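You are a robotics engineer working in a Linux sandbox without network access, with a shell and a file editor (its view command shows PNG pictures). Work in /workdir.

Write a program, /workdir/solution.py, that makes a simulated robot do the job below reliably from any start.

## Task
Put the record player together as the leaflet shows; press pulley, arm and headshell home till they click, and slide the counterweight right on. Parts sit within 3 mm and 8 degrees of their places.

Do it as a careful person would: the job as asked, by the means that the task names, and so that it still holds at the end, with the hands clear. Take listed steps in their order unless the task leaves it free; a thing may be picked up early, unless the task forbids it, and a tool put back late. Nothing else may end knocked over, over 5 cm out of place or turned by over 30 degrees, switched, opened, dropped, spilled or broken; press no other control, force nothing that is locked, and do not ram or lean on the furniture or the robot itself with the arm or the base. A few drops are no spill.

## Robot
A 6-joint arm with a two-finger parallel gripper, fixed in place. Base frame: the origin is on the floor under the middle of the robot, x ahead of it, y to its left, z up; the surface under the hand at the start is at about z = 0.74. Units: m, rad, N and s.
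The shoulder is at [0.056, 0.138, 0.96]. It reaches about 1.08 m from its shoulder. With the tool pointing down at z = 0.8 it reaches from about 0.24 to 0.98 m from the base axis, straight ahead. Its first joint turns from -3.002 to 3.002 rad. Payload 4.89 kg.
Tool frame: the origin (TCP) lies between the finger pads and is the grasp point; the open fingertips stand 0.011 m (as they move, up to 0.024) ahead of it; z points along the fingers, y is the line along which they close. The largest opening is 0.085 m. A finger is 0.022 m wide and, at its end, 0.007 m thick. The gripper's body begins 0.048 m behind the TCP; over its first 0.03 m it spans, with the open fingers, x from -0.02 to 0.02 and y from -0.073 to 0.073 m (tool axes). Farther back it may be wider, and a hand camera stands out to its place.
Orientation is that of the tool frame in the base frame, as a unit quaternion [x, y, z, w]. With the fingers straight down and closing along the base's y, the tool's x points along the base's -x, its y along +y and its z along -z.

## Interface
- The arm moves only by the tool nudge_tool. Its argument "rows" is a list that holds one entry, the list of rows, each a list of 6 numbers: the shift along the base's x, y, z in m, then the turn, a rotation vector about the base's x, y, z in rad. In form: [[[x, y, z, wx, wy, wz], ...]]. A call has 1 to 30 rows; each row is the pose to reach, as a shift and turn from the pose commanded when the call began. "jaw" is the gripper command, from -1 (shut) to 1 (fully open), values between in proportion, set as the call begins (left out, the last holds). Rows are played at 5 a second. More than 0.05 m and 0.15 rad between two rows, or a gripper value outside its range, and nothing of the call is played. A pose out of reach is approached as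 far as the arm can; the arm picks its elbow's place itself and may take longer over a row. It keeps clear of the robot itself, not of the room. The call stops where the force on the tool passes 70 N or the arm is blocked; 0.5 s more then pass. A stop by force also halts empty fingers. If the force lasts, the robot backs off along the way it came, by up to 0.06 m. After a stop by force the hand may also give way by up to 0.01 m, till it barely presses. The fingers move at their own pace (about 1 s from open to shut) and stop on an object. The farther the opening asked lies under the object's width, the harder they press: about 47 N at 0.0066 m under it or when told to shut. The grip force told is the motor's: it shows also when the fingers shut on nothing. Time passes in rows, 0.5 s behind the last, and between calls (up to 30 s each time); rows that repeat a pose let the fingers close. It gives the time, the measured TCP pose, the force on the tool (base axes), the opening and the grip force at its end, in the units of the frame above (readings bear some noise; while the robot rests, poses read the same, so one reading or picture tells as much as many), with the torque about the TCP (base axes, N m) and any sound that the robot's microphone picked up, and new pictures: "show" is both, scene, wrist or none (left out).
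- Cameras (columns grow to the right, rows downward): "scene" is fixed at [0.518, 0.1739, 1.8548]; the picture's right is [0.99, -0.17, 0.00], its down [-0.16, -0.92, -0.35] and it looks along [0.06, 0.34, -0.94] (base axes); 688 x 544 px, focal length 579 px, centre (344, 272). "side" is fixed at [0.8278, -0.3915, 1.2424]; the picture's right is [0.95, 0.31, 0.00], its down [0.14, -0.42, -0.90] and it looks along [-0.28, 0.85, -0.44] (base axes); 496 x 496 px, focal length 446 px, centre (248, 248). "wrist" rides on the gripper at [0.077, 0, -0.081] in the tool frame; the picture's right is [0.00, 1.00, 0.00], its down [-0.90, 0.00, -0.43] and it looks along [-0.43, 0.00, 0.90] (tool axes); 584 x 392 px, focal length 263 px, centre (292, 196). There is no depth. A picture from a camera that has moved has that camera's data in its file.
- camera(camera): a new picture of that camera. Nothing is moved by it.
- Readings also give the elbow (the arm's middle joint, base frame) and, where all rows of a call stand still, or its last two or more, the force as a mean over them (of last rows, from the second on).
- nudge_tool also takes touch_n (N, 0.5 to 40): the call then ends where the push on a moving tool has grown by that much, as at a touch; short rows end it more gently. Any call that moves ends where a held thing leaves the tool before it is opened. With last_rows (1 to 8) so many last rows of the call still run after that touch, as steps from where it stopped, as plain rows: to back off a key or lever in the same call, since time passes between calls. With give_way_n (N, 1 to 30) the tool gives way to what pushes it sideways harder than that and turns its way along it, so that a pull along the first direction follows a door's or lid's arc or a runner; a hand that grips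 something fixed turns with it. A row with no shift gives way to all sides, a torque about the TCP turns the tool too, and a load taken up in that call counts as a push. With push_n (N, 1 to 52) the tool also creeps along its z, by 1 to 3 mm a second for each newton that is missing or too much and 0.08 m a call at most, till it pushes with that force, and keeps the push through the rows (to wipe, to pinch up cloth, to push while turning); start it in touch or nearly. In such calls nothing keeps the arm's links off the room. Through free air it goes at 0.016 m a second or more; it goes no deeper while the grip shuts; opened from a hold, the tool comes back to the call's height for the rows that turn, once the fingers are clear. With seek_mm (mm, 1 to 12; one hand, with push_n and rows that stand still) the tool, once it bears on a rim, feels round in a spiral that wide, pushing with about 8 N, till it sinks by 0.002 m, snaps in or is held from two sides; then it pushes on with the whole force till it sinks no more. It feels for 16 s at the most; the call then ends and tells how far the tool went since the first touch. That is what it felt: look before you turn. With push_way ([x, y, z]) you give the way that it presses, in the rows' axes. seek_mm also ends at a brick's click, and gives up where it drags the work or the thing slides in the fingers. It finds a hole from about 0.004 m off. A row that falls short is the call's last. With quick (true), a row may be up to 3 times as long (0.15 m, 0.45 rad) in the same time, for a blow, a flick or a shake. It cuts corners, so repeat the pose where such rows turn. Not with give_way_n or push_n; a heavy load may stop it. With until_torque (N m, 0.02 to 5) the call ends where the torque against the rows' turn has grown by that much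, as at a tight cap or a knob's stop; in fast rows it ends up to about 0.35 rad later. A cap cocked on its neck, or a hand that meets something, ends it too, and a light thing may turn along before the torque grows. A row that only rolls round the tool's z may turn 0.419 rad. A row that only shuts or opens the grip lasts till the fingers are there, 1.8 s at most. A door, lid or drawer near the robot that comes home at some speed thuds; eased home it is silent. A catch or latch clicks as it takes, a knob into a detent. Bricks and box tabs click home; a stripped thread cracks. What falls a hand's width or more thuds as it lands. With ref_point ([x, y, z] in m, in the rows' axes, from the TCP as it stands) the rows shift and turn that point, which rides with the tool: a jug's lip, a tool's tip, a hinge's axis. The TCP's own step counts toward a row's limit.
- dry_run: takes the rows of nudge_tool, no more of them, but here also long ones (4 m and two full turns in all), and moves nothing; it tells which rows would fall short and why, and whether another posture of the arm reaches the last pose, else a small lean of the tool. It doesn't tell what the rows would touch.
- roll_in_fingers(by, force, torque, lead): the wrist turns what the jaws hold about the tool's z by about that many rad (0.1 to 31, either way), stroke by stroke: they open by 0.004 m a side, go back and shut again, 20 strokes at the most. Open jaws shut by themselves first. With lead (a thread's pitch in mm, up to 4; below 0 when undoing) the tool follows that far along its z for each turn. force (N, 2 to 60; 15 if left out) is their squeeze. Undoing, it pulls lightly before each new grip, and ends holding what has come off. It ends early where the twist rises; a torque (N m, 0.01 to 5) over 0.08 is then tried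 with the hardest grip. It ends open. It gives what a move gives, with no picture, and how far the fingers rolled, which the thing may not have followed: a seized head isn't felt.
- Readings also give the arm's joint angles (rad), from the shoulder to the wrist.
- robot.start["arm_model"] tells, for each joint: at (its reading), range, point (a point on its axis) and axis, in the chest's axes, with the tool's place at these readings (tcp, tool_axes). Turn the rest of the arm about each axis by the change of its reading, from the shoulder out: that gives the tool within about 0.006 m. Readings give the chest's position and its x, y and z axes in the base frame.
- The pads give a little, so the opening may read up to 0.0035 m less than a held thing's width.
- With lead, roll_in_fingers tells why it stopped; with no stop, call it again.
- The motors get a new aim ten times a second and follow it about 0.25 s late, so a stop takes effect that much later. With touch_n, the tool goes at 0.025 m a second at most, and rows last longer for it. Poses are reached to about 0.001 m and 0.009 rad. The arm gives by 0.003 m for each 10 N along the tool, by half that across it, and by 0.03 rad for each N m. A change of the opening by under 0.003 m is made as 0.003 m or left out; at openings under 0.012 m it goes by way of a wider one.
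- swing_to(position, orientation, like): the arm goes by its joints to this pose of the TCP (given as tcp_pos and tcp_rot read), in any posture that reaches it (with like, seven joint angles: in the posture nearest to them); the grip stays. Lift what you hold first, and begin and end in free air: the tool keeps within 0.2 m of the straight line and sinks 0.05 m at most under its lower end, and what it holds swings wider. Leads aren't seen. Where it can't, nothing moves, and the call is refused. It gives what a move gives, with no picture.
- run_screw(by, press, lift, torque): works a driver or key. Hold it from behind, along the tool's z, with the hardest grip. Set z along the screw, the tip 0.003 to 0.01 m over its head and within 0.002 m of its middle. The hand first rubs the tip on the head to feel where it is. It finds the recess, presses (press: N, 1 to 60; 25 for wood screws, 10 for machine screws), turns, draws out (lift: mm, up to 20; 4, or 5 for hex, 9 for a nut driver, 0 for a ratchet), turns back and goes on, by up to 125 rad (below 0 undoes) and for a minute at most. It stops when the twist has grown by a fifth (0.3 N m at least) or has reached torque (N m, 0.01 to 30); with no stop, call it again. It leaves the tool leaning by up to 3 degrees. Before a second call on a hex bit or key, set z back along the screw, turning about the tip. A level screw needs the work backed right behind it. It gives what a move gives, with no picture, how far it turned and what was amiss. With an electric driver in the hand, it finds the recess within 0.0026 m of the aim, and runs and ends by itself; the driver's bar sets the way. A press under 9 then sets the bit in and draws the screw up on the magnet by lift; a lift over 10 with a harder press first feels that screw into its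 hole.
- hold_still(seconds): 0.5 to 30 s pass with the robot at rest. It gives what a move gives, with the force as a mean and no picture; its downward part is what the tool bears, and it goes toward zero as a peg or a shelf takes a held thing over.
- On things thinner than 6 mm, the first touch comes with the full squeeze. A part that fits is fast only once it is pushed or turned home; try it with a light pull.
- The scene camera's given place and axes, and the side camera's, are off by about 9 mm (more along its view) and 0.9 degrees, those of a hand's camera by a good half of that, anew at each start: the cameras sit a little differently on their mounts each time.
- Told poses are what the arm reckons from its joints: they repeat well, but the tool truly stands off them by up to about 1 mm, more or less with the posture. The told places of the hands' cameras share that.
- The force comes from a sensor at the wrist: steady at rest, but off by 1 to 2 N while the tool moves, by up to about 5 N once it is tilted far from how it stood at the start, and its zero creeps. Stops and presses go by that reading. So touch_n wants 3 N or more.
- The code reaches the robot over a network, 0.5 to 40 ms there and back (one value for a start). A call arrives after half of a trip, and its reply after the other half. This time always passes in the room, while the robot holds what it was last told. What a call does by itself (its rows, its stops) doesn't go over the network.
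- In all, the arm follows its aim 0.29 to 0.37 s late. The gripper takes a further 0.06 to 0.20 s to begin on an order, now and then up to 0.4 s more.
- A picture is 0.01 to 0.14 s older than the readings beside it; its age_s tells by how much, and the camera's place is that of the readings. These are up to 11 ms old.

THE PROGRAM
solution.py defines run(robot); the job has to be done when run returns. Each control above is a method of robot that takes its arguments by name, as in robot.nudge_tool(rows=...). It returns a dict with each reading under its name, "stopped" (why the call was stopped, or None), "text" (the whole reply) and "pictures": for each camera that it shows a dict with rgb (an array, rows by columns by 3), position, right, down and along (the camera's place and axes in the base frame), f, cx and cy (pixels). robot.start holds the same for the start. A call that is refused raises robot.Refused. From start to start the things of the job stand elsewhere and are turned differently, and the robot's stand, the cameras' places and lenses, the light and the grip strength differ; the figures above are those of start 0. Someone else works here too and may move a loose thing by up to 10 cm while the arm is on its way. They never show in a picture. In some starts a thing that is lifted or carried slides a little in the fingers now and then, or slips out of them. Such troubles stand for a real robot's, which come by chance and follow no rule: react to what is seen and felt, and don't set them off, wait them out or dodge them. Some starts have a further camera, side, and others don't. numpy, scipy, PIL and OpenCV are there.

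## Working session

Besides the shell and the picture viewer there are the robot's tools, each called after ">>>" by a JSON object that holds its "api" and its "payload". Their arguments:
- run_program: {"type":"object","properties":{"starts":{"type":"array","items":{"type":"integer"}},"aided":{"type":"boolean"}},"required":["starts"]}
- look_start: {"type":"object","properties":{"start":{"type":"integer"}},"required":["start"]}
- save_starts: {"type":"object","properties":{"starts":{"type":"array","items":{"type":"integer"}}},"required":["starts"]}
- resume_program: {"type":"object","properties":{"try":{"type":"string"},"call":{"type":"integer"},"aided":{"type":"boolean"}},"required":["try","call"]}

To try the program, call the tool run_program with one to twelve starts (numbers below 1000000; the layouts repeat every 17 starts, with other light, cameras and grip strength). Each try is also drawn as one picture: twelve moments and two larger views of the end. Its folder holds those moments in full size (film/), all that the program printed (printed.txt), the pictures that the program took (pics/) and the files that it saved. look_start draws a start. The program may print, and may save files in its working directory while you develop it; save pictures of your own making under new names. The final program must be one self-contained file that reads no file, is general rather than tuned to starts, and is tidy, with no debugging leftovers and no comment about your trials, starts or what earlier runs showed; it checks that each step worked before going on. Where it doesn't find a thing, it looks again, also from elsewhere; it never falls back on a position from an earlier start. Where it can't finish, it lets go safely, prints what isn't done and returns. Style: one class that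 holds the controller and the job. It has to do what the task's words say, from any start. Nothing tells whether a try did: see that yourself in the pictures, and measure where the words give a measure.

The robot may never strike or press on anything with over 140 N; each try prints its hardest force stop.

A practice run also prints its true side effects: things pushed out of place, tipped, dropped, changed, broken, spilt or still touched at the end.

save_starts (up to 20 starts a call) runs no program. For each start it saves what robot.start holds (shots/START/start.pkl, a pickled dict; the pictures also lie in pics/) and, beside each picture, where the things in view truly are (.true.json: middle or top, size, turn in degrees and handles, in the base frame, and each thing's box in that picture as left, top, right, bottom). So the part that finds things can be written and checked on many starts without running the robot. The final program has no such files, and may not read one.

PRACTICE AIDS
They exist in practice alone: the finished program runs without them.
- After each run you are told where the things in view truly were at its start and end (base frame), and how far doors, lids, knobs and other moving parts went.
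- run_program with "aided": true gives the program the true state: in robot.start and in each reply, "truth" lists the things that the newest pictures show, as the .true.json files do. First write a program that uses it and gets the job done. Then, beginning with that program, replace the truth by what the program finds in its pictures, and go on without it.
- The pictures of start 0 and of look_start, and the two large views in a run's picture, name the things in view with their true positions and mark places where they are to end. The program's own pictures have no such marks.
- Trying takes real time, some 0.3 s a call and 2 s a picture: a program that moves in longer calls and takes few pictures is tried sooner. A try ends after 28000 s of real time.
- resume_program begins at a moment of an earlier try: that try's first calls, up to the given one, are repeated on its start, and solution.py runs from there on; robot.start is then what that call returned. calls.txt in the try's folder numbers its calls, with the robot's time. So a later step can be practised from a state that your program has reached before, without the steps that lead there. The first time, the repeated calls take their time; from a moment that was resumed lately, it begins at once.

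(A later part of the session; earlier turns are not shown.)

```bash
cd /workdir; cat src/30_search.py src/40_plan.py
```

```text
    # ------------------------------------------------------------------ recognising

    @staticmethod
    def tints(image):
        red, green, blue = cv2.split(np.log(image + 4))
        return np.dstack([red - green, green - blue, green])

    def balance(self, views):
        """Takes the commonest greyish tint in the pictures as the table's."""
        tints = np.vstack([self.tints(view.image)[view.free & (view.image[..., 1] > 35)] for view in views])
        counts, reds, greens = np.histogram2d(tints[:, 0], tints[:, 1], 120, [(-0.25, 0.3), (-0.25, 0.35)])
        row, column = np.unravel_index(cv2.GaussianBlur(counts, (0, 0), 2).argmax(), counts.shape)
        self.grey = np.float32([reds[row:row + 2].mean(), greens[column:column + 2].mean(), 0])

    @staticmethod
    def grain(image):
        """Each pixel's edge direction as a doubled angle, with a length that nears 1 at a clear edge."""
        logs = np.atleast_3d(np.log(image + 20))
        across, down = (np.atleast_3d(cv2.Scharr(logs, cv2.CV_32F, *order)) / 32 for order in ((1, 0), (0, 1)))
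        doubled = np.dstack([(across ** 2 - down ** 2).sum(-1), 2 * (across * down).sum(-1)])
        return doubled / (np.linalg.norm(doubled, axis=-1, keepdims=True) + 0.035 ** 2)

    def interpret(self, view):
        """Adds to a view its edges and, for each pixel, how likely each material is."""
        if hasattr(view, "paints"):
            return
        table = np.float32(list(PAINTS.values()))
        offsets = (self.tints(view.image) - self.grey)[:, :, None] - table[:, :3]
        misfit = np.square(offsets[..., 0] / table[:, 3]) + np.square(offsets[..., 1] / table[:, 4])
        plain = (misfit[..., :3] < 1.5) & view.free[..., None]
        exposure = np.median(offsets[..., :3, 2][plain] if plain.sum() > 500 else offsets[..., 0, 2])
        misfit += np.square((offsets[..., 2] - exposure) / table[:, 5])
        odds = (1 + misfit / 9) ** -6 / table[:, 3:].prod(1)
        odds /= odds.sum(-1, keepdims=True) + 0.5
        odds[..., PAINT["metal"]] += odds[..., PAINT["cream"]] + odds[..., PAINT["table"]]
        grain = self.grain(view.image)
        busy = np.minimum(1, 2.5 * cv2.GaussianBlur(np.linalg.norm(grain, axis=-1) ** 2 * view.free, (0, 0), 6))
        view.paints = np.dstack([odds, busy]) * view.free[..., None]
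        view.edges = np.dstack([grain, np.ones_like(busy)]) * view.free[..., None]

    def overhead(self, views, height, pitch):
        """Materials and edges of all views, laid onto a level plane and averaged."""
        xs, ys = (np.arange(*span, pitch, dtype=np.float32) for span in WORKSPACE)
        total, count = np.zeros((len(ys), len(xs), len(PAINT) + 2), np.float32), np.zeros((len(ys), len(xs), 1), np.float32)
        for view in views:
            self.interpret(view)
            eye = self.camera_pose(view)[:3, 3]
            columns, rows = np.flatnonzero(abs(xs - eye[0]) < 0.55), np.flatnonzero(abs(ys - eye[1]) < 0.55)
            patch = slice(rows[0], rows[-1] + 1), slice(columns[0], columns[-1] + 1)
            points = np.stack(np.meshgrid(xs[columns], ys[rows], [height]), -1)[:, :, 0]
            pixels = np.float32(self.project(view, points))
            paints, image, free = (cv2.remap(cv2.GaussianBlur(layer, (0, 0), pitch / (5 * MM)), pixels, None, cv2.INTER_LINEAR)
                                   for layer in (view.paints, view.image, np.float32(view.free)))
            weight = (cv2.erode(free, np.ones((3, 3))) > 0.99) * np.exp(-np.square((points - eye)[..., :2] / 0.3).sum(-1))
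            total[patch] += np.dstack([paints, self.grain(image)]) * np.float32(weight[..., None])
            count[patch] += weight[..., None]
        return total / (count + 0.005)

    def from_above(self, name, pose, pitch):
        """Weights for the overhead maps that favour this part, in this pose, on a plain background."""
        half = int(self.models[name].size / 2 / pitch) + 6
        grid = np.mgrid[-half:half + 1, -half:half + 1][::-1].reshape(2, -1).T * pitch
        eye = apply(pose, self.models[name].middle) + 100 * Z
        which = self.cast(name, apply(inv(pose), eye), np.c_[grid, np.full(len(grid), -100)] @ pose[:3, :3])[1]
        which = which.reshape(2 * half + 1, -1)
        inside = np.uint8(which >= 0)
        around = cv2.dilate(inside, np.ones((9, 9))) - cv2.dilate(inside, np.ones((3, 3)))
        weights = np.eye(len(PAINT))[[PAINT[solid.colour] for solid in SOLIDS[name]]][which] * inside[..., None]
        weights[..., PAINT["metal"]] *= 0.3
        weights /= weights.sum()
        ground = -0.5 * weights.sum((0, 1))
        ground[PAINT["metal"]] = 0
        ground[:1 if self.models[name].size > 0.22 else 3] += 0.5
        rims = self.grain(cv2.GaussianBlur(np.float32(which + 1) * 100, (0, 0), 0.6))
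        return np.float32(np.dstack([weights + ground * around[..., None] / around.sum(),
                                     rims / np.linalg.norm(rims, axis=-1).sum()]))

    def orientations(self, name, leans, step):
        """The part at each lean, turned about the vertical in steps that move its ends by about step."""
        span = 90 if name in SPOKED else 360
        for lean in leans:
            count = 1 if name in ROUND and lean % 180 == 0 else int(span * DEG * self.models[name].size / 2 / step)
            for yaw in np.arange(count) * span / count:
                yield turn(yaw * DEG * Z) @ turn(lean * DEG * Y) @ shift(-self.models[name].middle)

    def rested(self, name, pose):
        """The pose raised or lowered until the part lies on the table or on one of the large things."""
        points = apply(pose, self.models[name].skin)
        ground = np.full(len(points), self.table)
        for other in ("tray", "plinth", "platter", "mat"):
            if other in self.poses and self.models[other].size > self.models[name].size + 0.03:
                slab, local = SOLIDS[other][0], apply(inv(self.poses[other]), points)[:, :2]
                over = np.hypot(*local.T) < slab.radius if slab.radius else (abs(local) < slab.high[:2]).all(1)
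                ground[over] = np.maximum(ground[over], self.poses[other][2, 3] + slab.high[2] + (2 * MM if other == "plinth" else 0))
        return shift((ground - points[:, 2]).max() * Z) @ pose

    def proposals(self, name, views, most):
        """The places at which the part, seen from above in its usual posture, fits best."""
        model = self.models[name]
        pitch = np.clip(model.size / 55, 2.5 * MM, 8 * MM)
        poses = list(self.orientations(name, POSTURES.get(name, (0,))[:1], 3.5 * pitch))
        top = np.percentile(apply(poses[0], model.skin)[:, 2] - apply(poses[0], model.skin)[:, 2].min(), 65)
        height = self.table + (STAND if name in SPOKED else 0 if model.size > 0.22 else 0.007) + min(top, 0.06)
        maps = cv2.split(self.overhead(views, height, pitch))
        best, choice = np.full(maps[0].shape, -1.0), np.zeros(maps[0].shape, int)
        for index, pose in enumerate(poses):
            score = sum(cv2.filter2D(layer, -1, weights) for layer, weights in zip(maps, cv2.split(self.from_above(name, pose, pitch)))
                        if abs(weights).sum() > 0.03)
            choice[score > best], best = index, np.maximum(score, best)
        found = []
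        while len(found) < most and best.max() > 0:
            row, column = np.unravel_index(best.argmax(), best.shape)
            place = np.array([WORKSPACE[0][0] + column * pitch, WORKSPACE[1][0] + row * pitch, height])
            if name == "arm" or not self.taken(place, name):
                found.append(self.rested(name, shift(place) @ poses[choice[row, column]]))
            cv2.circle(best, (int(column), int(row)), int(max(0.02, model.size / 4) / pitch), -1, -1)
        return found

    def taken(self, place, name):
        """Whether the place lies in, or right under, something that is known and that nothing lies on."""
        for other, pose in self.poses.items():
            if other != name:
                which = self.cast(other, apply(inv(pose), place + Z), [-Z @ pose[:3, :3]])[1][0]
                if which >= (other in ("plinth", "tray") + SPOKED and self.models[name].size < 0.22):
                    return True
        return False

    def likeness(self, name, pose, views, shifts=np.zeros((1, 3)), others=()):
        """How well edges and colours agree with the part at the pose, for each of some small shifts."""
        model = self.models[name]
        middle = apply(pose, model.middle)
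        skin = model.middle + 0.92 * (model.skin - model.middle)[np.linspace(0, len(model.skin) - 1, 90).astype(int)]
        stride = int(np.ceil(len(model.edges) / 200))
        edge_sum = edge_count = paint_sum = paint_count = shown = 1e-6
        for view in views:
            self.interpret(view)
            slides = (self.project(view, middle + shifts) - self.project(view, middle))[:, None]
            _, pixels, normals = self.outline(name, pose, view, others, stride)
            eye = apply(inv(pose), self.camera_pose(view)[:3, 3])
            which = self.cast(name, eye, skin - eye)[1]
            if not len(pixels) or (which < 0).all():
                continue
            edges = cv2.remap(view.edges, np.float32(pixels + slides), None, cv2.INTER_LINEAR)
            edge_sum += edges[..., 0] @ (normals[:, 0] ** 2 - normals[:, 1] ** 2) + edges[..., 1] @ (2 * normals.prod(1))
            edge_count += edges[..., 2].sum(1) + edges[..., 2].mean(1) * len(model.edges) / stride / 2
            column, row = np.moveaxis(np.rint(self.project(view, apply(pose, skin[which >= 0])) + slides).astype(int), -1, 0)
            row, column = row.clip(0, view.free.shape[0] - 1), column.clip(0, view.free.shape[1] - 1)
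            paints = np.array([PAINT[solid.colour] for solid in SOLIDS[name]])[which[which >= 0]]
            weights = np.where(paints == PAINT["metal"], 0.3, 1.0)
            paint_sum += view.paints[row, column, paints] @ weights
            paint_count += view.free[row, column] @ weights
            shown += edges[..., 2].mean(1)
        return (1.2 * edge_sum / edge_count + 0.4 * paint_sum / paint_count) * np.minimum(1, shown / 1.2)

    def match(self, name, guesses, views, reach):
        """The best fit of the part near any of the guessed poses, and its likeness."""
        step = max(reach / 10, 1.5 * MM)
        shifts = np.mgrid[-reach:reach + 1e-6:step, -reach:reach + 1e-6:step, 0:1].reshape(3, -1).T
        ranked = []
        for guess in guesses:
            scores = self.likeness(name, guess, views, shifts)
            ranked.append((scores.max(), shift(shifts[scores.argmax()]) @ guess))
        ranked.sort(key=lambda entry: -entry[0])
        lean = 0.15 if name in POSTURES else 0.005
        fits = [self.refine(name, pose, views, [0.005, 0.005, 0.005, lean, lean, 0.15], (4, 3, 2, 1.5, 1.5)) for _, pose in ranked[:5]]
        return max(((pose, self.likeness(name, pose, views)[0]) for pose in fits), key=lambda entry: entry[1])

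    def guesses(self, name, place):
        """Every way in which the part could lie with its middle over the place."""
        step = np.clip(self.models[name].size / 25, 5 * MM, 12 * MM)
        poses = [self.rested(name, shift(place) @ pose) for pose in self.orientations(name, POSTURES.get(name, (0,)), step)]
        if name in SPOKED:
            poses += [shift((self.table + STAND - pose[2, 3]) * Z) @ pose for pose in poses]
        if name in HOLDERS and "tray" in self.poses:
            held = self.poses["tray"] @ HOLDERS[name]
            if np.linalg.norm((apply(held, self.models[name].middle) - place)[:2]) < 0.04:
                poses.append(held)
        return poses

    def best_views(self, name, pose, views, most=3):
        """The views that show most of the part, and largest."""
        points = apply(pose, self.models[name].skin[::7])
        worth = [self.usable(view, self.project(view, points)).mean() ** 2 / np.linalg.norm(view.told[:3, 3] - points.mean(0))
                 for view in views]
        return [views[index] for index in np.argsort(worth)[::-1][:most] if worth[index] > 0]

    def settled(self, name, pose, likeness, views):
        """The fit made level and laid on its support, if the pictures allow that."""
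        model = self.models[name]
        centred, up = pose @ shift(model.middle), pose[2, :3]
        own = np.eye(3)[abs(up).argmax()] * np.sign(up[abs(up).argmax()])
        if name in ROUND and abs(up[2]) < 0.7:
            own = unit(up * [1, 1, 0])
        if angle_between(up, own) > 3 * DEG + 4 * MM / model.size or (name == "arm" and not own[2]):
            return pose, likeness
        level = aligned(centred, own, Z) @ shift(-model.middle)
        lying = self.rested(name, level)
        rests = abs(lying[2, 3] - level[2, 3]) < 2 * MM
        level = self.refine(name, lying if rests else level, views, [0.002, 0.002, 5e-5 if rests else 0.002, 1e-4, 1e-4, 0.1], (2, 1.5, 1.5))
        level_likeness = self.likeness(name, level, views)[0]
        return (level, level_likeness) if level_likeness > likeness - 0.05 else (pose, likeness)
    # ------------------------------------------------------------------ reach and room

    def joints(self, tools):
        """The six joint angles for tool poses, with NaN where the arm cannot or should not go."""
        axis = tools[..., :3, 2]
        x, y, z = np.moveaxis(tools[..., :3, 3] - 0.242 * axis - self.shoulder, -1, 0)
        with np.errstate(invalid="ignore"):
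            pan = np.arctan2(y, x) - np.arcsin(0.134 / np.hypot(x, y))
            out, side = np.stack([np.cos(pan), np.sin(pan), 0 * pan], -1), np.stack([-np.sin(pan), np.cos(pan), 0 * pan], -1)
            pitch = np.arctan2(-(axis * out).sum(-1), -axis[..., 2])
            far, high = np.sqrt(x * x + y * y - 0.134 ** 2) - 0.1 * np.cos(pitch), z + 0.1 * np.sin(pitch)
            elbow = np.arccos((far ** 2 + high ** 2 - 0.425 ** 2 - 0.392 ** 2) / (2 * 0.425 * 0.392))
            lift = np.arctan2(far, high) - np.arctan2(0.392 * np.sin(elbow), 0.425 + 0.392 * np.cos(elbow))
            roll = np.arctan2((tools[..., :3, 0] * side).sum(-1), (tools[..., :3, 1] * side).sum(-1))
            angles = np.stack([pan, lift, elbow, pitch, np.arccos((axis * side).sum(-1)), roll], -1)
            fine = (elbow > 0.22) & (far > 0.19) & (abs(roll) < 2.98) & (abs(pan) < 2.5)
        return np.where(fine[..., None], angles, np.nan)

    @staticmethod
    def tool_turn(angles):
        pan, _, _, pitch, yaw, roll = angles
        return turn(pan * Z) @ turn(pitch * Y) @ turn((90 * DEG - yaw) * X) @ DOWN @ turn(roll * Z)

    def within_reach(self, tool):
        """The tool pose, moved toward or away from the robot as little as is needed to reach it."""
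        out = unit((tool[:3, 3] - self.shoulder) * [1, 1, 0])
        tools = np.array([shift(out * step * sign) @ tool for step in np.arange(0, 0.3, 0.005) for sign in (-1, 1)])
        reached = np.isfinite(self.joints(tools)[:, 0])
        return tools[reached.argmax()]

    @staticmethod
    def fingertip(width):
        """How far the fingertips stand ahead of the tool's origin at this opening."""
        return np.sqrt(0.0575 ** 2 - (width / 2 - 0.0057) ** 2) - 0.033

    def hand(self, width):
        """Boxes, in the tool frame, round the fingers at this opening, the gripper's body and the camera."""
        half, tip = width / 2 / MM, self.fingertip(width) / MM
        finger = [((-11, 11), (half, half + 7.5), (tip - 37, tip)), ((-11, 11), (half, half + 15), (tip - 45, tip - 21)),
                  ((-14, 14), (half, half + 25), (tip - 52, tip - 36)), ((-14, 14), (half, half + 33), (tip - 64, tip - 43)),
                  ((-21, 21), (0, max(half + 33, 63)), (-80, -47)), ((-21, 21), (0, 73), (-105, -60))]
        boxes = finger + [(xs, (-ys[1], -ys[0]), zs) for xs, ys, zs in finger]
        boxes += [((-50, 42), (-42, 42), (-150, -76)), ((42, 112), (-28, 28), (-130, -66))]
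        return [block(*box, "black") for box in boxes]

    def hand_points(self, width):
        key = round(width, 4)
        if key not in self.hands:
            self.hands[key] = np.vstack([self.surface(box, 4 * MM if box.high[2] > 0 else 16 * MM) for box in self.hand(width)])
        return self.hands[key]

    def distance(self, name, pose, points):
        """Each point's distance from the part; it is negative inside."""
        result = np.full(points.shape[:-1], np.inf)
        for solid in SOLIDS[name]:
            local = apply(inv(pose @ solid.frame), points)
            beyond = np.maximum(solid.low - local, local - solid.high)
            if solid.radius:
                beyond = np.stack([np.hypot(local[..., 0], local[..., 1]) - solid.radius, beyond[..., 2]], -1)
            apart = np.linalg.norm(np.maximum(beyond, 0), axis=-1) + np.minimum(beyond.max(-1), 0)
            result = np.minimum(result, np.maximum(apart, self.window_depth(local)) if name in SPOKED else apart)
        return result

    def room(self, points, skip=(), limit=0.03):
        """Each point's distance from the table and from all known things, counted up to the limit."""
        result = np.minimum(points[..., 2] - self.table, limit)
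        for name, pose in self.poses.items():
            if name not in skip:
                model = self.models[name]
                local = apply(inv(pose), points)
                near = ((local > model.skin.min(0) - limit) & (local < model.skin.max(0) + limit)).all(-1)
                if near.any():
                    result[near] = np.minimum(result[near], self.distance(name, pose, points[near]))
        return result

    def clearance(self, tools, points, skip=(), limit=0.03):
        """For each tool pose, the least room round points of the tool frame and round the wrist."""
        world = np.einsum("nij,pj->npi", tools[:, :3, :3], points) + tools[:, None, :3, 3]
        pan, _, _, pitch = np.nan_to_num(self.joints(tools)).T[:4]
        wrist = tools[:, :3, 3] - 0.242 * tools[:, :3, 2]
        knuckle = wrist - 0.1 * np.c_[np.cos(pan) * np.cos(pitch), np.sin(pan) * np.cos(pitch), -np.sin(pitch)]
        links = np.stack([wrist + 0.06 * tools[:, :3, 2], wrist, knuckle, knuckle - 0.13 * np.c_[-np.sin(pan), np.cos(pan), 0 * pan]], 1)
        return np.minimum(self.room(world, skip, limit).min(1), self.room(links, skip, limit + 0.07).min(1) - 0.07)

    # ------------------------------------------------------------------ grips

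    def grips(self, name):
        """All ways to hold the part: the tool pose in the part's frame, the width held, and a cost."""
        if name not in self.grip_lists:
            grips = []
            for line in HANDLES[name]:
                along = np.linspace(-line.length / 2, line.length / 2, 25)
                tip = self.fingertip(line.width)
                slants = range(0, 360, 5 if name in SPOKED else 15) if len(line.spins) < 3 else (90, 270)
                for slant, aside, past in itertools.product(slants, np.arange(-12, 13, 3) * MM, np.arange(-4, 17, 1.5) * MM):
                    tool = turn(slant * DEG * Y) @ DOWN @ shift(aside, 0, past - tip)
                    local = apply(inv(tool), along[:, None] * Z)
                    hold = np.clip(np.minimum(PAD - abs(local[:, 0]), tip - local[:, 2]) / (3 * MM), 0, 1)
                    share = hold.mean() * line.length / min(line.length, 0.014)
                    if share > 0.25:
                        for spin in line.spins:
                            frame = line.frame @ turn(spin * DEG * Z)
                            lever = np.linalg.norm(frame[:3, 3] - self.models[name].middle * (name != "arm"))
                            cost = 1.2 * max(0, 1 - share) + 20 * abs(aside) + 8 * abs(past - 0.006) + 6 * lever
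                            grips.append((frame @ tool, line.width, cost))
            self.grip_lists[name] = [np.array(column) for column in zip(*grips)]
        return self.grip_lists[name]

    def alikes(self, name, pose):
        """The poses that differ from this one only by the part's symmetry."""
        if name in ROUND:
            level = np.cross(Z, pose[:3, 2])
            if np.linalg.norm(level) > 0.02:
                pose = aligned(pose, Y, level) if pose[:3, 1] @ level > 0 else aligned(pose, Y, -level)
        count = 24 if name in ROUND else 4 if name in SPOKED else 1
        return np.array([pose @ turn(2 * np.pi * index / count * Z) for index in range(count)])

    def effort(self, tools, widths):
        """A cost for the arm's posture; it is infinite out of reach, at a steep slant or in the table."""
        angles = self.joints(tools)
        slant = np.arccos(np.clip(-tools[..., 2, 2], -1, 1))
        lowest = tools[..., 2, 3] + tools[..., 2, 2] * self.fingertip(widths) - PAD * abs(tools[..., 2, 0])
        cost = 0.9 * slant + 0.5 * slant ** 2 + 0.08 * abs(angles[..., 5]) + 2 * np.maximum(0, 0.45 - angles[..., 2])
        cost += np.maximum(0, abs(angles[..., 5]) - 2.6)
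        return np.where(np.isfinite(cost) & (slant < 62 * DEG) & (lowest > self.table + 0.8 * MM), cost, np.inf)

    def stance(self, name, poses, grip, width, efforts):
        """The best of the poses to hold the part in by this grip: the cost, that pose and the fingers' opening."""
        order = np.argsort(efforts)[:np.isfinite(efforts).sum()]
        poses, efforts = poses[order], efforts[order]
        shut = self.clearance(poses @ grip, self.hand_points(width), (name,), 0.008)
        best = np.inf, None, None
        for gap in (0.008, 0.005, 0.003, 0.002):
            points, viable = self.hand_points(width + 2 * gap), shut > 0.8 * MM
            if viable.any() and self.distance(name, np.eye(4), apply(grip, points)).min() > 1.2 * MM:
                free = np.minimum(shut[viable], self.clearance(poses[viable] @ grip, points, (name,), 0.008))
                costs = np.where(free > 0.8 * MM, efforts[viable] + 0.6 * np.exp(-free / 0.002) + 0.0012 / gap - 0.15, np.inf)
                if costs.min() < best[0]:
                    best = costs.min(), poses[viable][costs.argmin()], width + 2 * gap
            if best[0] < efforts[0] + 0.1:
                break
        return best

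    def carry_plan(self, name, start, goal, patience=120):
        """The best grip with which the part can be both taken at start and left at goal, if there is one."""
        grips, widths, costs = self.grips(name)
        ends = [self.alikes(name, pose) for pose in (start, goal)]
        efforts = [self.effort(poses @ grips[:, None], widths[:, None]) for poses in ends]
        bounds = costs + efforts[0].min(1) + efforts[1].min(1)
        best = SimpleNamespace(cost=np.inf)
        for index in np.argsort(bounds)[:patience]:
            if bounds[index] >= best.cost - 0.03:
                break
            first, take, opening = self.stance(name, ends[0], grips[index], widths[index], efforts[0][index])
            if costs[index] + first + efforts[1][index].min() < best.cost:
                second, leave, release = self.stance(name, ends[1], grips[index], widths[index], efforts[1][index])
                if costs[index] + first + second < best.cost:
                    best = SimpleNamespace(cost=costs[index] + first + second, grip=grips[index], width=widths[index],
                                           take=take, opening=opening, leave=leave, release=release)
        return best if np.isfinite(best.cost) else None

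    def free_spots(self, name):
        """Bare places on the table, handy to the arm, at which the part can be put down."""
        spots = []
        for radius, azimuth in itertools.product(np.arange(0.4, 0.8, 0.03), np.arange(-70, 110, 4) * DEG):
            spot = np.array([self.shoulder[0] + radius * np.cos(azimuth), self.shoulder[1] + radius * np.sin(azimuth), self.table])
            column, row = ((spot[:2] - np.array(WORKSPACE)[:, 0]) / 0.01).round().astype(int)
            if 0 <= row < self.bare.shape[0] and 0 <= column < self.bare.shape[1]:
                others = [np.linalg.norm(apply(pose, self.models[other].skin)[:, :2] - spot[:2], axis=1).min()
                          for other, pose in self.poses.items() if other != name]
                spots.append((min(self.bare[row, column], 0.14, *others) - 0.2 * abs(radius - 0.58), spot))
        chosen = []
        for _, spot in sorted(spots, key=lambda entry: -entry[0]):
            if len(chosen) < 3 and all(np.linalg.norm(spot - other) > 0.1 for other in chosen):
                chosen.append(spot)
        return chosen

    def stopovers(self, name):
        """Groups of poses in which the part can be left to be taken anew, the more useful ones first."""
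        if name == "arm":
            yield [shift(SEATS[name].short * Z) @ self.seat_pose(name) @ turn(yaw * DEG * Z) for yaw in range(30, 301, 30)], True
        leans = {"arm": (90, -90), "counterweight": (90, 0), "pulley": (0, 90), "headshell": (0, 90, -90),
                 "hub": (0, 45), "weight": (0, 105)}.get(name, (0,))
        for lean, spot in itertools.product(leans, self.free_spots(name)):
            facing = heading(spot - self.shoulder)
            yaws = (0,) if name in ROUND and lean == 0 else range(0, 360, 45)
            poses = [shift(spot) @ turn((facing + yaw * DEG) * Z) @ turn(lean * DEG * Y) @ shift(-self.models[name].middle) for yaw in yaws]
            poses = [self.rested(name, pose) for pose in poses]
            yield [pose for pose in poses if self.room(apply(pose, self.models[name].skin) + 0.02 * Z, (name,)).min() > 0.019], False

    def next_move(self, name):
        """How to carry the part to its seat or, failing that, to a place from where that is easier."""
        start, goal = self.poses[name], shift(-SEATS[name].short * self.way_in(name)) @ self.seat_pose(name)
        plan = self.carry_plan(name, start, goal)
        if plan:
            return plan, True
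        for last in (True, False):
            for poses, in_seat in self.stopovers(name):
                plans = []
                for pose in poses:
                    turned = angle_between(pose[:3, 2], start[:3, 2]) > 0.6
                    drop = 3 * MM if name in ROUND and turned else 0
                    there = (last or turned) and self.carry_plan(name, start, shift(drop * Z) @ pose, 60)
                    onward = there and (not last or self.carry_plan(name, pose, goal, 30))
                    if onward:
                        plans.append((there.cost + (onward.cost if last else 0), there))
                if plans:
                    return min(plans, key=lambda entry: entry[0])[1], in_seat
        raise Setback(f"there is no way to grip the {name}")

    def seat_pose(self, name):
        return self.poses[SEATS[name].on] @ SEATS[name].pose

    def way_in(self, name):
        return self.poses[SEATS[name].on][:3, :3] @ SEATS[name].way
```

```bash
cd /workdir; cat src/50_move.py src/60_job.py
```

```text
    # ------------------------------------------------------------------ moving

    def note(self, reply):
        self.tool = shift(reply["tcp_pos"]) @ turn(Rotation.from_quat(reply["tcp_rot"]).as_rotvec())
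        self.width, self.force = reply["grip_width"], np.array(reply["force"])
        self.clicked = self.clicked or bool(re.search("heard:.*(snap|click)", reply["text"]))
        return reply

    def nudge(self, rows, **options):
        """One call of the arm; it also notices when the held part is gone."""
        try:
            reply = self.note(self.robot.nudge_tool(rows=[np.asarray(rows, float).tolist()], **options))
            if self.held and reply["stopped"] and "touch_n" not in options:
                self.note(self.robot.hold_still(seconds=1.0))
        except self.robot.Refused as refusal:
            raise Setback(f"a move was refused: {refusal}") from refusal
        if self.held and self.width < self.held_width - 4 * MM:
            name, self.held = self.held, None
            self.poses[name] = self.rested(name, self.tool @ inv(self.grip))
            raise Setback(f"the {name} slipped out of the fingers")
        return reply

    def follow(self, tools, step=0.04, **options):
        """Takes the tool along straight lines through the poses; returns why it stopped early, if it did."""
        rows, last = [], self.tool
        for tool in tools:
            twist = twist_between(last, tool)
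            count = int(max(np.linalg.norm(twist[:3]) / step, np.linalg.norm(twist[3:]) / 0.12)) + 1
            rows += [twisted(last, twist * (index + 1) / count) for index in range(count)]
            last = tool
        for first in range(0, len(rows), 22):
            batch = rows[first:first + 22]
            reply = self.nudge([twist_between(self.tool, row) for row in batch], **options)
            if reply["stopped"]:
                return reply["stopped"]
            if not options and np.linalg.norm(self.tool[:3, 3] - batch[-1][:3, 3]) > 0.008:
                return "it fell short"
        return None

    def move(self, *tools):
        """A move through free air, ending at rest."""
        why = self.follow([*tools, tools[-1]])
        if why:
            raise Setback(f"a move was stopped: {why}")

    def carried_points(self):
        points = self.hand_points(round(self.width / 0.005) * 0.005)
        return np.vstack([points, apply(inv(self.grip), self.models[self.held].skin)]) if self.held else points

    def travel(self, goal):
        """Up, round the robot at the least height that clears everything, and down to the goal."""
        ends = np.array([self.within_reach(self.tool), goal])
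        angles, offsets = self.joints(ends), ends[:, :3, 3] - self.shoulder
        if not np.isfinite(angles[1, 0]):
            raise Setback("the place is out of reach")
        if not np.isfinite(angles[0, 0]):
            angles[0] = self.joints(self.within_reach(self.tool @ turn(-0.2 * np.sign(self.roll()) * Z)))
        radii, azimuths = np.hypot(*offsets.T[:2]), heading(offsets.T)
        count = int(max(np.linalg.norm(np.diff(offsets, axis=0)) / 0.035, abs(np.diff(angles[:, [0, 3, 4, 5]], axis=0)).max() / 0.1)) + 2
        level = []
        for share in np.linspace(0, 1, count):
            mix = np.array([1 - share, share])
            level.append(shift(self.shoulder * [1, 1, 0] + mix @ radii * np.array([np.cos(mix @ azimuths), np.sin(mix @ azimuths), 0]))
                         @ self.tool_turn(mix @ angles))
        for height in np.arange(min(ends[:, 2, 3].max(), 1.2), 1.22, 0.02):
            path = np.array([self.within_reach(shift(height * Z) @ tool) for tool in level])
            if self.clearance(path, self.carried_points(), (self.held,)).min() > 0.014:
                break
        self.move(path[0], *path, path[-1], goal)

    def set_jaws(self, width, rows=1):
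        self.nudge(np.zeros((rows, 6)), jaw=float(np.clip(2 * width / OPEN - 1, -1, 1)))

    def creep(self, tool, force, step=2 * MM):
        """Moves slowly toward the pose until the tool bears on something; returns how far short it is."""
        way = unit(tool[:3, 3] - self.tool[:3, 3])
        self.follow([tool], step, touch_n=force)
        return (tool[:3, 3] - self.tool[:3, 3]) @ way

    def push(self, way, force, rows=8, **options):
        self.nudge(np.zeros((rows, 6)), push_n=force, push_way=way.tolist(), **options)

    def ease_off(self, way):
        """Takes the strain out of the arm after a push."""
        for _ in range(3):
            if -self.force @ way < 4:
                break
            self.nudge([np.r_[way * (self.force @ way) * 0.28 * MM, 0, 0, 0]] * 2)

    # ------------------------------------------------------------------ looking

    def picture(self):
        shot = self.robot.camera(camera="wrist")["pictures"]["wrist"]
        axes = Rotation.from_matrix(np.column_stack([shot["right"], shot["down"], shot["along"]]))
        view = SimpleNamespace(told=shift(shot["position"]) @ turn(axes.as_rotvec()), slack=np.zeros(3), tool=self.tool,
                               focal=shot["f"], centre=np.array([shot["cx"], shot["cy"]]) - 0.5,
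                               image=cv2.GaussianBlur(np.float32(shot["rgb"]), (0, 0), 0.6))
        view.free = self.uncovered(view, self.hand(self.width)[:-2], 5 if self.calibrated else 31)
        return view

    def uncovered(self, view, boxes, margin):
        """The pixels that lie clear of the picture's border and of these boxes of the hand."""
        covered = np.ones(view.image.shape[:2], np.uint8)
        covered[2:-2, 2:-2] = 0
        for box in boxes:
            corners = np.array(list(itertools.product(*zip(box.low, box.high))))
            pixels = self.project(view, apply(view.tool, corners)).clip(-3000, 3000)
            cv2.fillConvexPoly(covered, cv2.convexHull(np.int32(np.rint(pixels))), 1)
        return cv2.dilate(covered, np.ones((margin, margin))) == 0

    def in_free_air(self, tool, room):
        """The tool pose, raised until there is this much room round the hand and what it holds."""
        for _ in range(30):
            tool = self.within_reach(tool)
            if self.clearance(tool[None], self.carried_points(), (self.held,), 0.04)[0] > room:
                break
            tool = shift(0.01 * Z) @ tool
        return tool

    def viewpoint(self, target, distance, yaw=0.0, slant=0.0, aside=(0, 0)):
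        """A tool pose from which the camera sees the target; the yaw counts from facing outward."""
        frame = turn((heading(target - self.shoulder) + yaw) * Z)
        tool = frame @ turn(-slant * Y) @ DOWN
        tool[:3, 3] = target + apply(frame, [*aside, 0]) - apply(tool, LENS + distance * GAZE)
        return self.in_free_air(tool, 0.03)

    def look_as_held(self, tool, target):
        """Two pictures of the target with the hand turned as in the pose, so that the arm's small errors cancel."""
        level = shift(target - tool[:3, 3]) @ tool
        return self.look_from([self.in_free_air(level @ shift(-0.03, aside, -0.075), 0.016) for aside in (0.03, -0.03)])

    def look_from(self, tools):
        views = []
        for tool in tools:
            self.travel(tool)
            views.append(self.picture())
        return views

    def survey(self, lap):
        """Pictures of the whole table in two arcs; each further lap looks from other places."""
        tools = []
        for radius, height, slant, step, sign in ((0.5, 1.15, 0.2, 32, -1), (0.76, 1.11, 0, 23, 1)):
            for azimuth in np.arange(-52 + 0.4 * (lap % 2) * step, 92, step)[::sign] * DEG:
                frame = shift(self.shoulder * [1, 1, 0]) @ turn(azimuth * Z)
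                lower = 0.1 * min(lap, 1) * (radius < 0.6)
                tools.append(self.within_reach(frame @ shift(radius + lower, 0, height - 1.5 * lower) @ turn(slant * Y) @ DOWN))
        return self.look_from(tools)

    def inspect(self, name, rough):
        """Looks closely at the part from two or three sides; returns its best fit there and the likeness."""
        model = self.models[name]
        place, distance = apply(rough, model.middle), np.clip(0.14 + 0.6 * model.size, 0.165, 0.3)
        tools = [self.viewpoint(place, distance, aside=aside * distance) for aside in np.array([(0.15, 0.42), (0.15, -0.42), (-0.1, 0)])]
        tools[:2] = sorted(tools[:2], key=lambda tool: np.linalg.norm(twist_between(self.tool, tool)[:3]))
        views = self.look_from(tools[:2])
        pose, likeness = self.match(name, [rough], views, 0.006)
        if likeness < SURE or (name == "pulley" and self.misfit(name, pose)[1] > 0.003):
            views += self.look_from(tools[2:])
            pose, likeness = self.match(name, self.guesses(name, place) + [pose], views, 0.02)
        return self.settled(name, pose, likeness, views)

    def search(self, name, views):
        """Likely poses of the part, judged by distant views, with their likeness."""
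        reach = 0.08 if name == "leaflet" else 0.02
        for pose in self.proposals(name, views, 6):
            place = apply(pose, self.models[name].middle)
            pose, likeness = self.match(name, self.guesses(name, place), self.best_views(name, pose, views), reach)
            yield pose, likeness
            if likeness > SURE:
                return

    def spot(self, name, views):
        """The most likely pose of the part in distant views, or None."""
        pose, likeness = max(self.search(name, views), key=lambda entry: entry[1], default=(None, 0))
        return pose if likeness > 0.4 else None

    def find(self, name):
        """Makes sure where the part is by a close look, searching ever wider if it is not where it was."""
        self.set_jaws(OPEN)
        last = self.poses.get(name)
        for lap in range(0 if last is not None else 2, 5):
            if lap == 0:
                found = [(last, 1)]
            else:
                self.poses.pop(name, None)
                place = None if last is None else apply(last, self.models[name].middle)
                views = self.survey(lap - 2) if lap > 1 else self.look_from(
                    [self.viewpoint(place, 0.3, aside=aside) for aside in ((0.08, 0.08), (0.08, -0.08), (-0.08, -0.08), (-0.08, 0.08))])
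                found = sorted(self.search(name, views), key=lambda entry: -entry[1])
            for rough, likeness in found[:3]:
                if likeness > 0.4:
                    pose, likeness = self.inspect(name, rough)
                    if likeness > LIKENESS:
                        self.place_base(name, pose)
                        return
        raise Setback(f"the {name} is not to be seen")

    def take_stock(self):
        """Surveys the table, sets the camera right on the plinth, and notes where everything lies."""
        for lap in range(3):
            views = self.survey(lap)
            self.balance(views)
            self.poses = {name: pose for name in ("plinth", "leaflet") for pose in [self.spot(name, views)] if pose is not None}
            if len(self.poses) == 2 and self.set_camera():
                break
        else:
            raise Setback("the plinth or the leaflet is not to be seen")
        for name in ("leaflet", "tray", "platter", "mat", "weight", "hub", "idler", "arm", "counterweight", "headshell", "pulley"):
            pose = self.spot(name, views)
            if pose is not None:
                self.poses[name] = pose
        bare = self.overhead(views, self.table, 0.01)[..., PAINT["table"]] > 0.25
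        self.bare = 0.01 * cv2.distanceTransform(cv2.medianBlur(np.uint8(bare), 3), cv2.DIST_L2, 3)

    def set_camera(self):
        rough = self.poses["plinth"]
        views = self.look_from([self.viewpoint(rough[:3, 3] + 0.05 * Z, *view) for view in (
            (0.27, 0, -0.2), (0.25, 1.4, 0.1), (0.22, 2.6, -0.1), (0.22, 0, 0.3), (0.2, -1.4, 0), (0.25, -2.6, 0.2))])
        fits = []
        for yaw in (0, np.pi):
            self.mount = np.eye(4)
            for view in views:
                view.slack = np.zeros(3)
            pose = self.calibrate(rough @ turn(yaw * Z), views)
            fits.append((self.likeness("plinth", pose, views)[0], pose, self.mount))
        likeness, self.poses["plinth"], self.mount = max(fits, key=lambda entry: entry[0])
        self.table, self.calibrated = self.poses["plinth"][2, 3], likeness > LIKENESS
        return self.calibrated
    # ------------------------------------------------------------------ handling

    def pick(self, name, plan):
        """Takes the part by the planned grip, after a last look, and lifts it clear."""
        self.set_jaws(plan.opening)
        grasp = plan.take @ plan.grip
        views = self.look_as_held(grasp, apply(grasp, self.fingertip(plan.width) * Z))
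        pose = self.refine(name, plan.take, views, [0.002, 0.002, 0.0005, 0.002, 0.002, 0.03])
        if self.likeness(name, pose, views)[0] < LIKENESS - 0.1 or np.linalg.norm(twist_between(plan.take, pose)[:3]) > 4 * MM:
            raise Setback(f"the {name} is not where it was")
        self.poses[name], plan.take, grasp = pose, pose, pose @ plan.grip
        above = self.in_free_air(grasp @ shift(0, 0, -0.035), 0.004)
        self.travel(above)
        if self.creep(grasp, 7, 3 * MM) > 2.5 * MM:
            self.move(above)
            raise Setback(f"the fingers met something on their way to the {name}")
        grip = inv(pose) @ self.tool
        self.set_jaws(0, rows=2)
        if not -4 * MM < self.width - plan.width < 2.5 * MM:
            self.set_jaws(plan.opening)
            self.move(above)
            raise Setback(f"the fingers did not close on the {name} as they should")
        self.held, self.held_width, self.grip = name, self.width, grip @ shift(0, (inv(grip) @ plan.grip)[1, 3], 0)
        self.move(self.within_reach(shift(0.025 * Z) @ self.tool))

    def see_in_hand(self, views):
        """Measures how the held part sits in the fingers, where it may have slid or swung."""
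        name, pose, fronts = self.held, inv(self.grip), self.hand(self.width)[:-2]
        for box in fronts:
            box.low[0] = box.high[0] if box.high[2] > -0.03 else box.low[0]
        views = [SimpleNamespace(**{**vars(view), "told": inv(view.tool) @ view.told, "free": self.uncovered(view, fronts, 3)})
                 for view in views]
        pose = self.refine(name, pose, views, [0.001, 0.0005, 0.0003, 0.003, 0.01, 0.003], (3, 2, 1.5, 1.5))
        likeness = self.likeness(name, pose, views)[0]
        shifts, ranked = np.mgrid[-9:10, 0:1, -6:16].reshape(3, -1).T * MM, []
        pads = shift(0, 0, self.fingertip(self.width) - 5 * MM)
        for swing in np.arange(-36, 37, 4) * DEG:
            swung = pads @ turn(swing * Y) @ inv(pads) @ pose
            scores = self.likeness(name, swung, views, shifts) - 4 * np.linalg.norm(shifts, axis=1) - 0.1 * abs(swing)
            ranked.append((scores.max(), shift(shifts[scores.argmax()]) @ swung))
        for _, guess in sorted(ranked, key=lambda entry: -entry[0])[:3]:
            guess = self.refine(name, guess, views, [0.002, 0.0005, 0.002, 0.005, 0.06, 0.005], (2.5, 2, 1.5, 1.5))
            merit = self.likeness(name, guess, views)[0] - 0.06
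            if merit > likeness:
                pose, likeness = guess, merit
        self.grip = inv(pose)
        return likeness

    def see_base(self, name, views):
        """Measures anew where the plinth or the arm stands, with the held part in the way."""
        was, held = self.poses[name], inv(self.grip)
        doubt = [0.002, 0.002, 0.0005, 0.0005, 0.0005, 0.01] if name == "plinth" else [0.002, 0.002, 0.002, 0.01, 0.002, 0.02]
        for view in views:
            view.free &= ~self.silhouette(self.held, view.tool @ held, view)
        others = [(other, self.poses[other]) for other in self.done if other != name]
        self.place_base(name, self.refine(name, was, views, doubt, (4, 3, 2, 1.5, 1.5), others, was[:3, :3]))
        terms = [self.edge_terms(name, self.poses[name], view, 1.5, others) for view in views]
        offsets, strengths = (np.concatenate([term[index] for term in terms]) for index in (1, 2))
        return (((abs(offsets) < 0.9) * strengths).sum() + 10) / (len(offsets) + 15)

    def silhouette(self, name, pose, view):
        height, width = view.free.shape
        pixels = np.mgrid[1:height:3, 1:width:3][::-1].transpose(1, 2, 0)
        eye = apply(inv(pose), self.camera_pose(view)[:3, 3])
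        met = self.cast(name, eye, self.rays(view, pixels).reshape(-1, 3) @ pose[:3, :3])[1].reshape(pixels.shape[:2]) >= 0
        return cv2.resize(cv2.dilate(np.uint8(met), np.ones((3, 3))), (width, height), interpolation=cv2.INTER_NEAREST) > 0

    def place_base(self, name, pose):
        """Notes a thing's new pose, and that of the parts that ride on it."""
        change = pose @ inv(self.poses.get(name, pose))
        for other in self.done:
            if name in ("plinth", SEATS[other].on) and other in self.poses:
                self.poses[other] = change @ self.poses[other]
        self.poses[name] = pose

    def let_go(self, opening):
        """Opens the fingers and draws them back."""
        self.poses[self.held], self.held = self.tool @ inv(self.grip), None
        self.set_jaws(opening)
        self.move(self.within_reach(self.tool @ shift(0, 0, -0.045)))

    def put_down(self, pose, opening):
        """Lowers the held part until it rests at about this pose, and leaves it."""
        self.travel(self.in_free_air(shift(0.018 * Z) @ pose @ self.grip, 0.008))
        self.see_in_hand([self.picture()])
        self.creep(shift(-5 * MM * Z) @ pose @ self.grip, 4, 1.5 * MM)
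        self.let_go(opening)

    def put_in(self, name, plan):
        """Brings the held part to its seat, feels it in and lets go."""
        spec = SEATS[name]
        relative = inv(self.poses[spec.on]) @ shift(spec.short * self.way_in(name)) @ plan.leave
        for _ in range(3):
            end = self.poses[spec.on] @ relative @ self.grip
            views = self.look_as_held(end, end[:3, 3] - spec.entry * self.way_in(name) * (spec.on == "plinth"))
            self.see_in_hand(views)
            if self.see_base(spec.on, views) < 0.3:
                break
            way, end = self.way_in(name), self.poses[spec.on] @ relative @ self.grip
            nearly = (shift(-(spec.short + 2 * MM) * way) @ end)[None]
            if not self.effort(nearly, self.width) < np.inf or self.clearance(nearly, self.hand_points(plan.width), (name,)) < -MM:
                raise Setback(f"the {name} has slid too far in the fingers")
            start = shift(-(spec.entry + 5 * MM) * way) @ end
            self.travel(start)
            if self.feel_in(spec, end, way):
                self.let_go(plan.release)
                return
            self.move(shift(-(spec.entry + 8 * MM) * way) @ end)
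        self.doubted.add(spec.on)
        raise Setback(f"the {name} does not go in")

    def feel_in(self, spec, end, way):
        """Slides the held part in toward the tool pose end; returns whether it got far enough."""
        def short():
            return (end[:3, 3] - self.tool[:3, 3]) @ way

        self.move(shift(-(spec.entry + 5 * MM) * way) @ end)
        self.creep(shift(4 * MM * way) @ end, 6, 1.5 * MM)
        if short() > spec.entry + 3.5 * MM:
            return False
        if short() > max(spec.entry - 3 * MM, spec.short):
            self.push(way, 10, 3, seek_mm=4)
        elif short() > spec.short + 1.2 * MM:
            self.push(way, 12, 15)
        if spec.clicks and spec.on == "arm":
            for force in (9, 13, 17, 21):
                if not self.clicked and -MM < short() < 4 * MM:
                    self.push(way, force)
        self.ease_off(way)
        return short() < spec.short + 2.5 * MM

    def press(self, name):
        """Presses the part down with the shut fingertips until it clicks."""
        top = apply(self.poses[name], self.models[name].skin[:, 2].max() * Z)
        self.set_jaws(0)
        tools = np.array([shift(top) @ turn(yaw * DEG * Z) @ DOWN @ shift(0, 0, -self.fingertip(0)) for yaw in range(0, 360, 15)])
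        tool = tools[np.argmin(self.effort(tools, 0) - 20 * self.clearance(tools, self.hand_points(0), (name,)))]
        self.travel(shift(0.012 * Z) @ tool)
        self.creep(shift(-8 * MM * Z) @ tool, 5)
        for force in (15, 28, 40, 52):
            if not self.clicked:
                self.push(-Z, force)
        self.ease_off(-Z)
        self.move(shift(0.03 * Z) @ tool)
        self.presses += 1

    def misfit(self, name, pose):
        """How far the pose is from the part's seat: along the way in, across it, and in angle."""
        goal, way = self.seat_pose(name), self.way_in(name)
        offset = goal[:3, 3] - pose[:3, 3]
        if name in ROUND:
            angle = angle_between(pose[:3, 2], goal[:3, 2])
            angle = min(angle, np.pi - angle) if name == "counterweight" else angle
        else:
            angle = min(np.linalg.norm(twist_between(pose, alike)[3:]) for alike in self.alikes(name, goal))
        return offset @ way, np.linalg.norm(np.cross(offset, way)), angle

    # ------------------------------------------------------------------ the job

    def advance(self, name):
        """Looks at the part and does the next thing that it needs; returns whether it is home."""
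        spec = SEATS[name]
        while self.doubted:
            self.find(self.doubted.pop())
        self.find(name)
        along, across, angle = self.misfit(name, self.poses[name])
        if across < 2.2 * MM and angle < 5 * DEG and -2.5 * MM < along < spec.entry - 2 * MM:
            if along < 1.8 * MM and (self.clicked or not spec.clicks or self.presses > 1):
                return True
            if spec.on == "plinth" and spec.clicks:
                self.press(name)
                return False
        elif across < 0.012 and abs(along) < 0.012 and self.placings:
            self.find(spec.on)
            if max(np.abs(self.misfit(name, self.poses[name])) / (2.5 * MM, 2.2 * MM, 5 * DEG)) < 1:
                return False
        plan, in_seat = self.next_move(name)
        self.pick(name, plan)
        self.clicked, self.presses = False, 0
        try:
            if not in_seat:
                self.put_down(plan.leave, plan.release)
                return False
            self.put_in(name, plan)
        except Setback:
            if self.held:
                self.relax()
                self.put_down(plan.take, plan.opening)
            raise
        self.placings += 1
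        if spec.on == "plinth" and spec.clicks and self.misfit(name, self.poses[name])[2] < 5 * DEG:
            self.press(name)
        return False

    def relax(self):
        """Gets the hand off whatever it bears on, and a little higher."""
        if np.linalg.norm(self.force) > 12:
            self.ease_off(-unit(self.force))
        self.follow([self.within_reach(shift(0.02 * Z) @ self.tool)])

    def install(self, name):
        self.clicked, self.presses, self.placings = False, 0, 0
        for _ in range(10):
            try:
                if self.advance(name):
                    return True
            except Setback as setback:
                print(f"Trying the {name} again: {setback}.")
                if self.held:
                    return False
                self.relax()
        return False

    def assemble(self):
        self.take_stock()
        for name in SEATS:
            if not self.install(name):
                break
            self.done.append(name)
        self.travel(self.within_reach(shift(0.4, 0.1, 1.1) @ DOWN))
```

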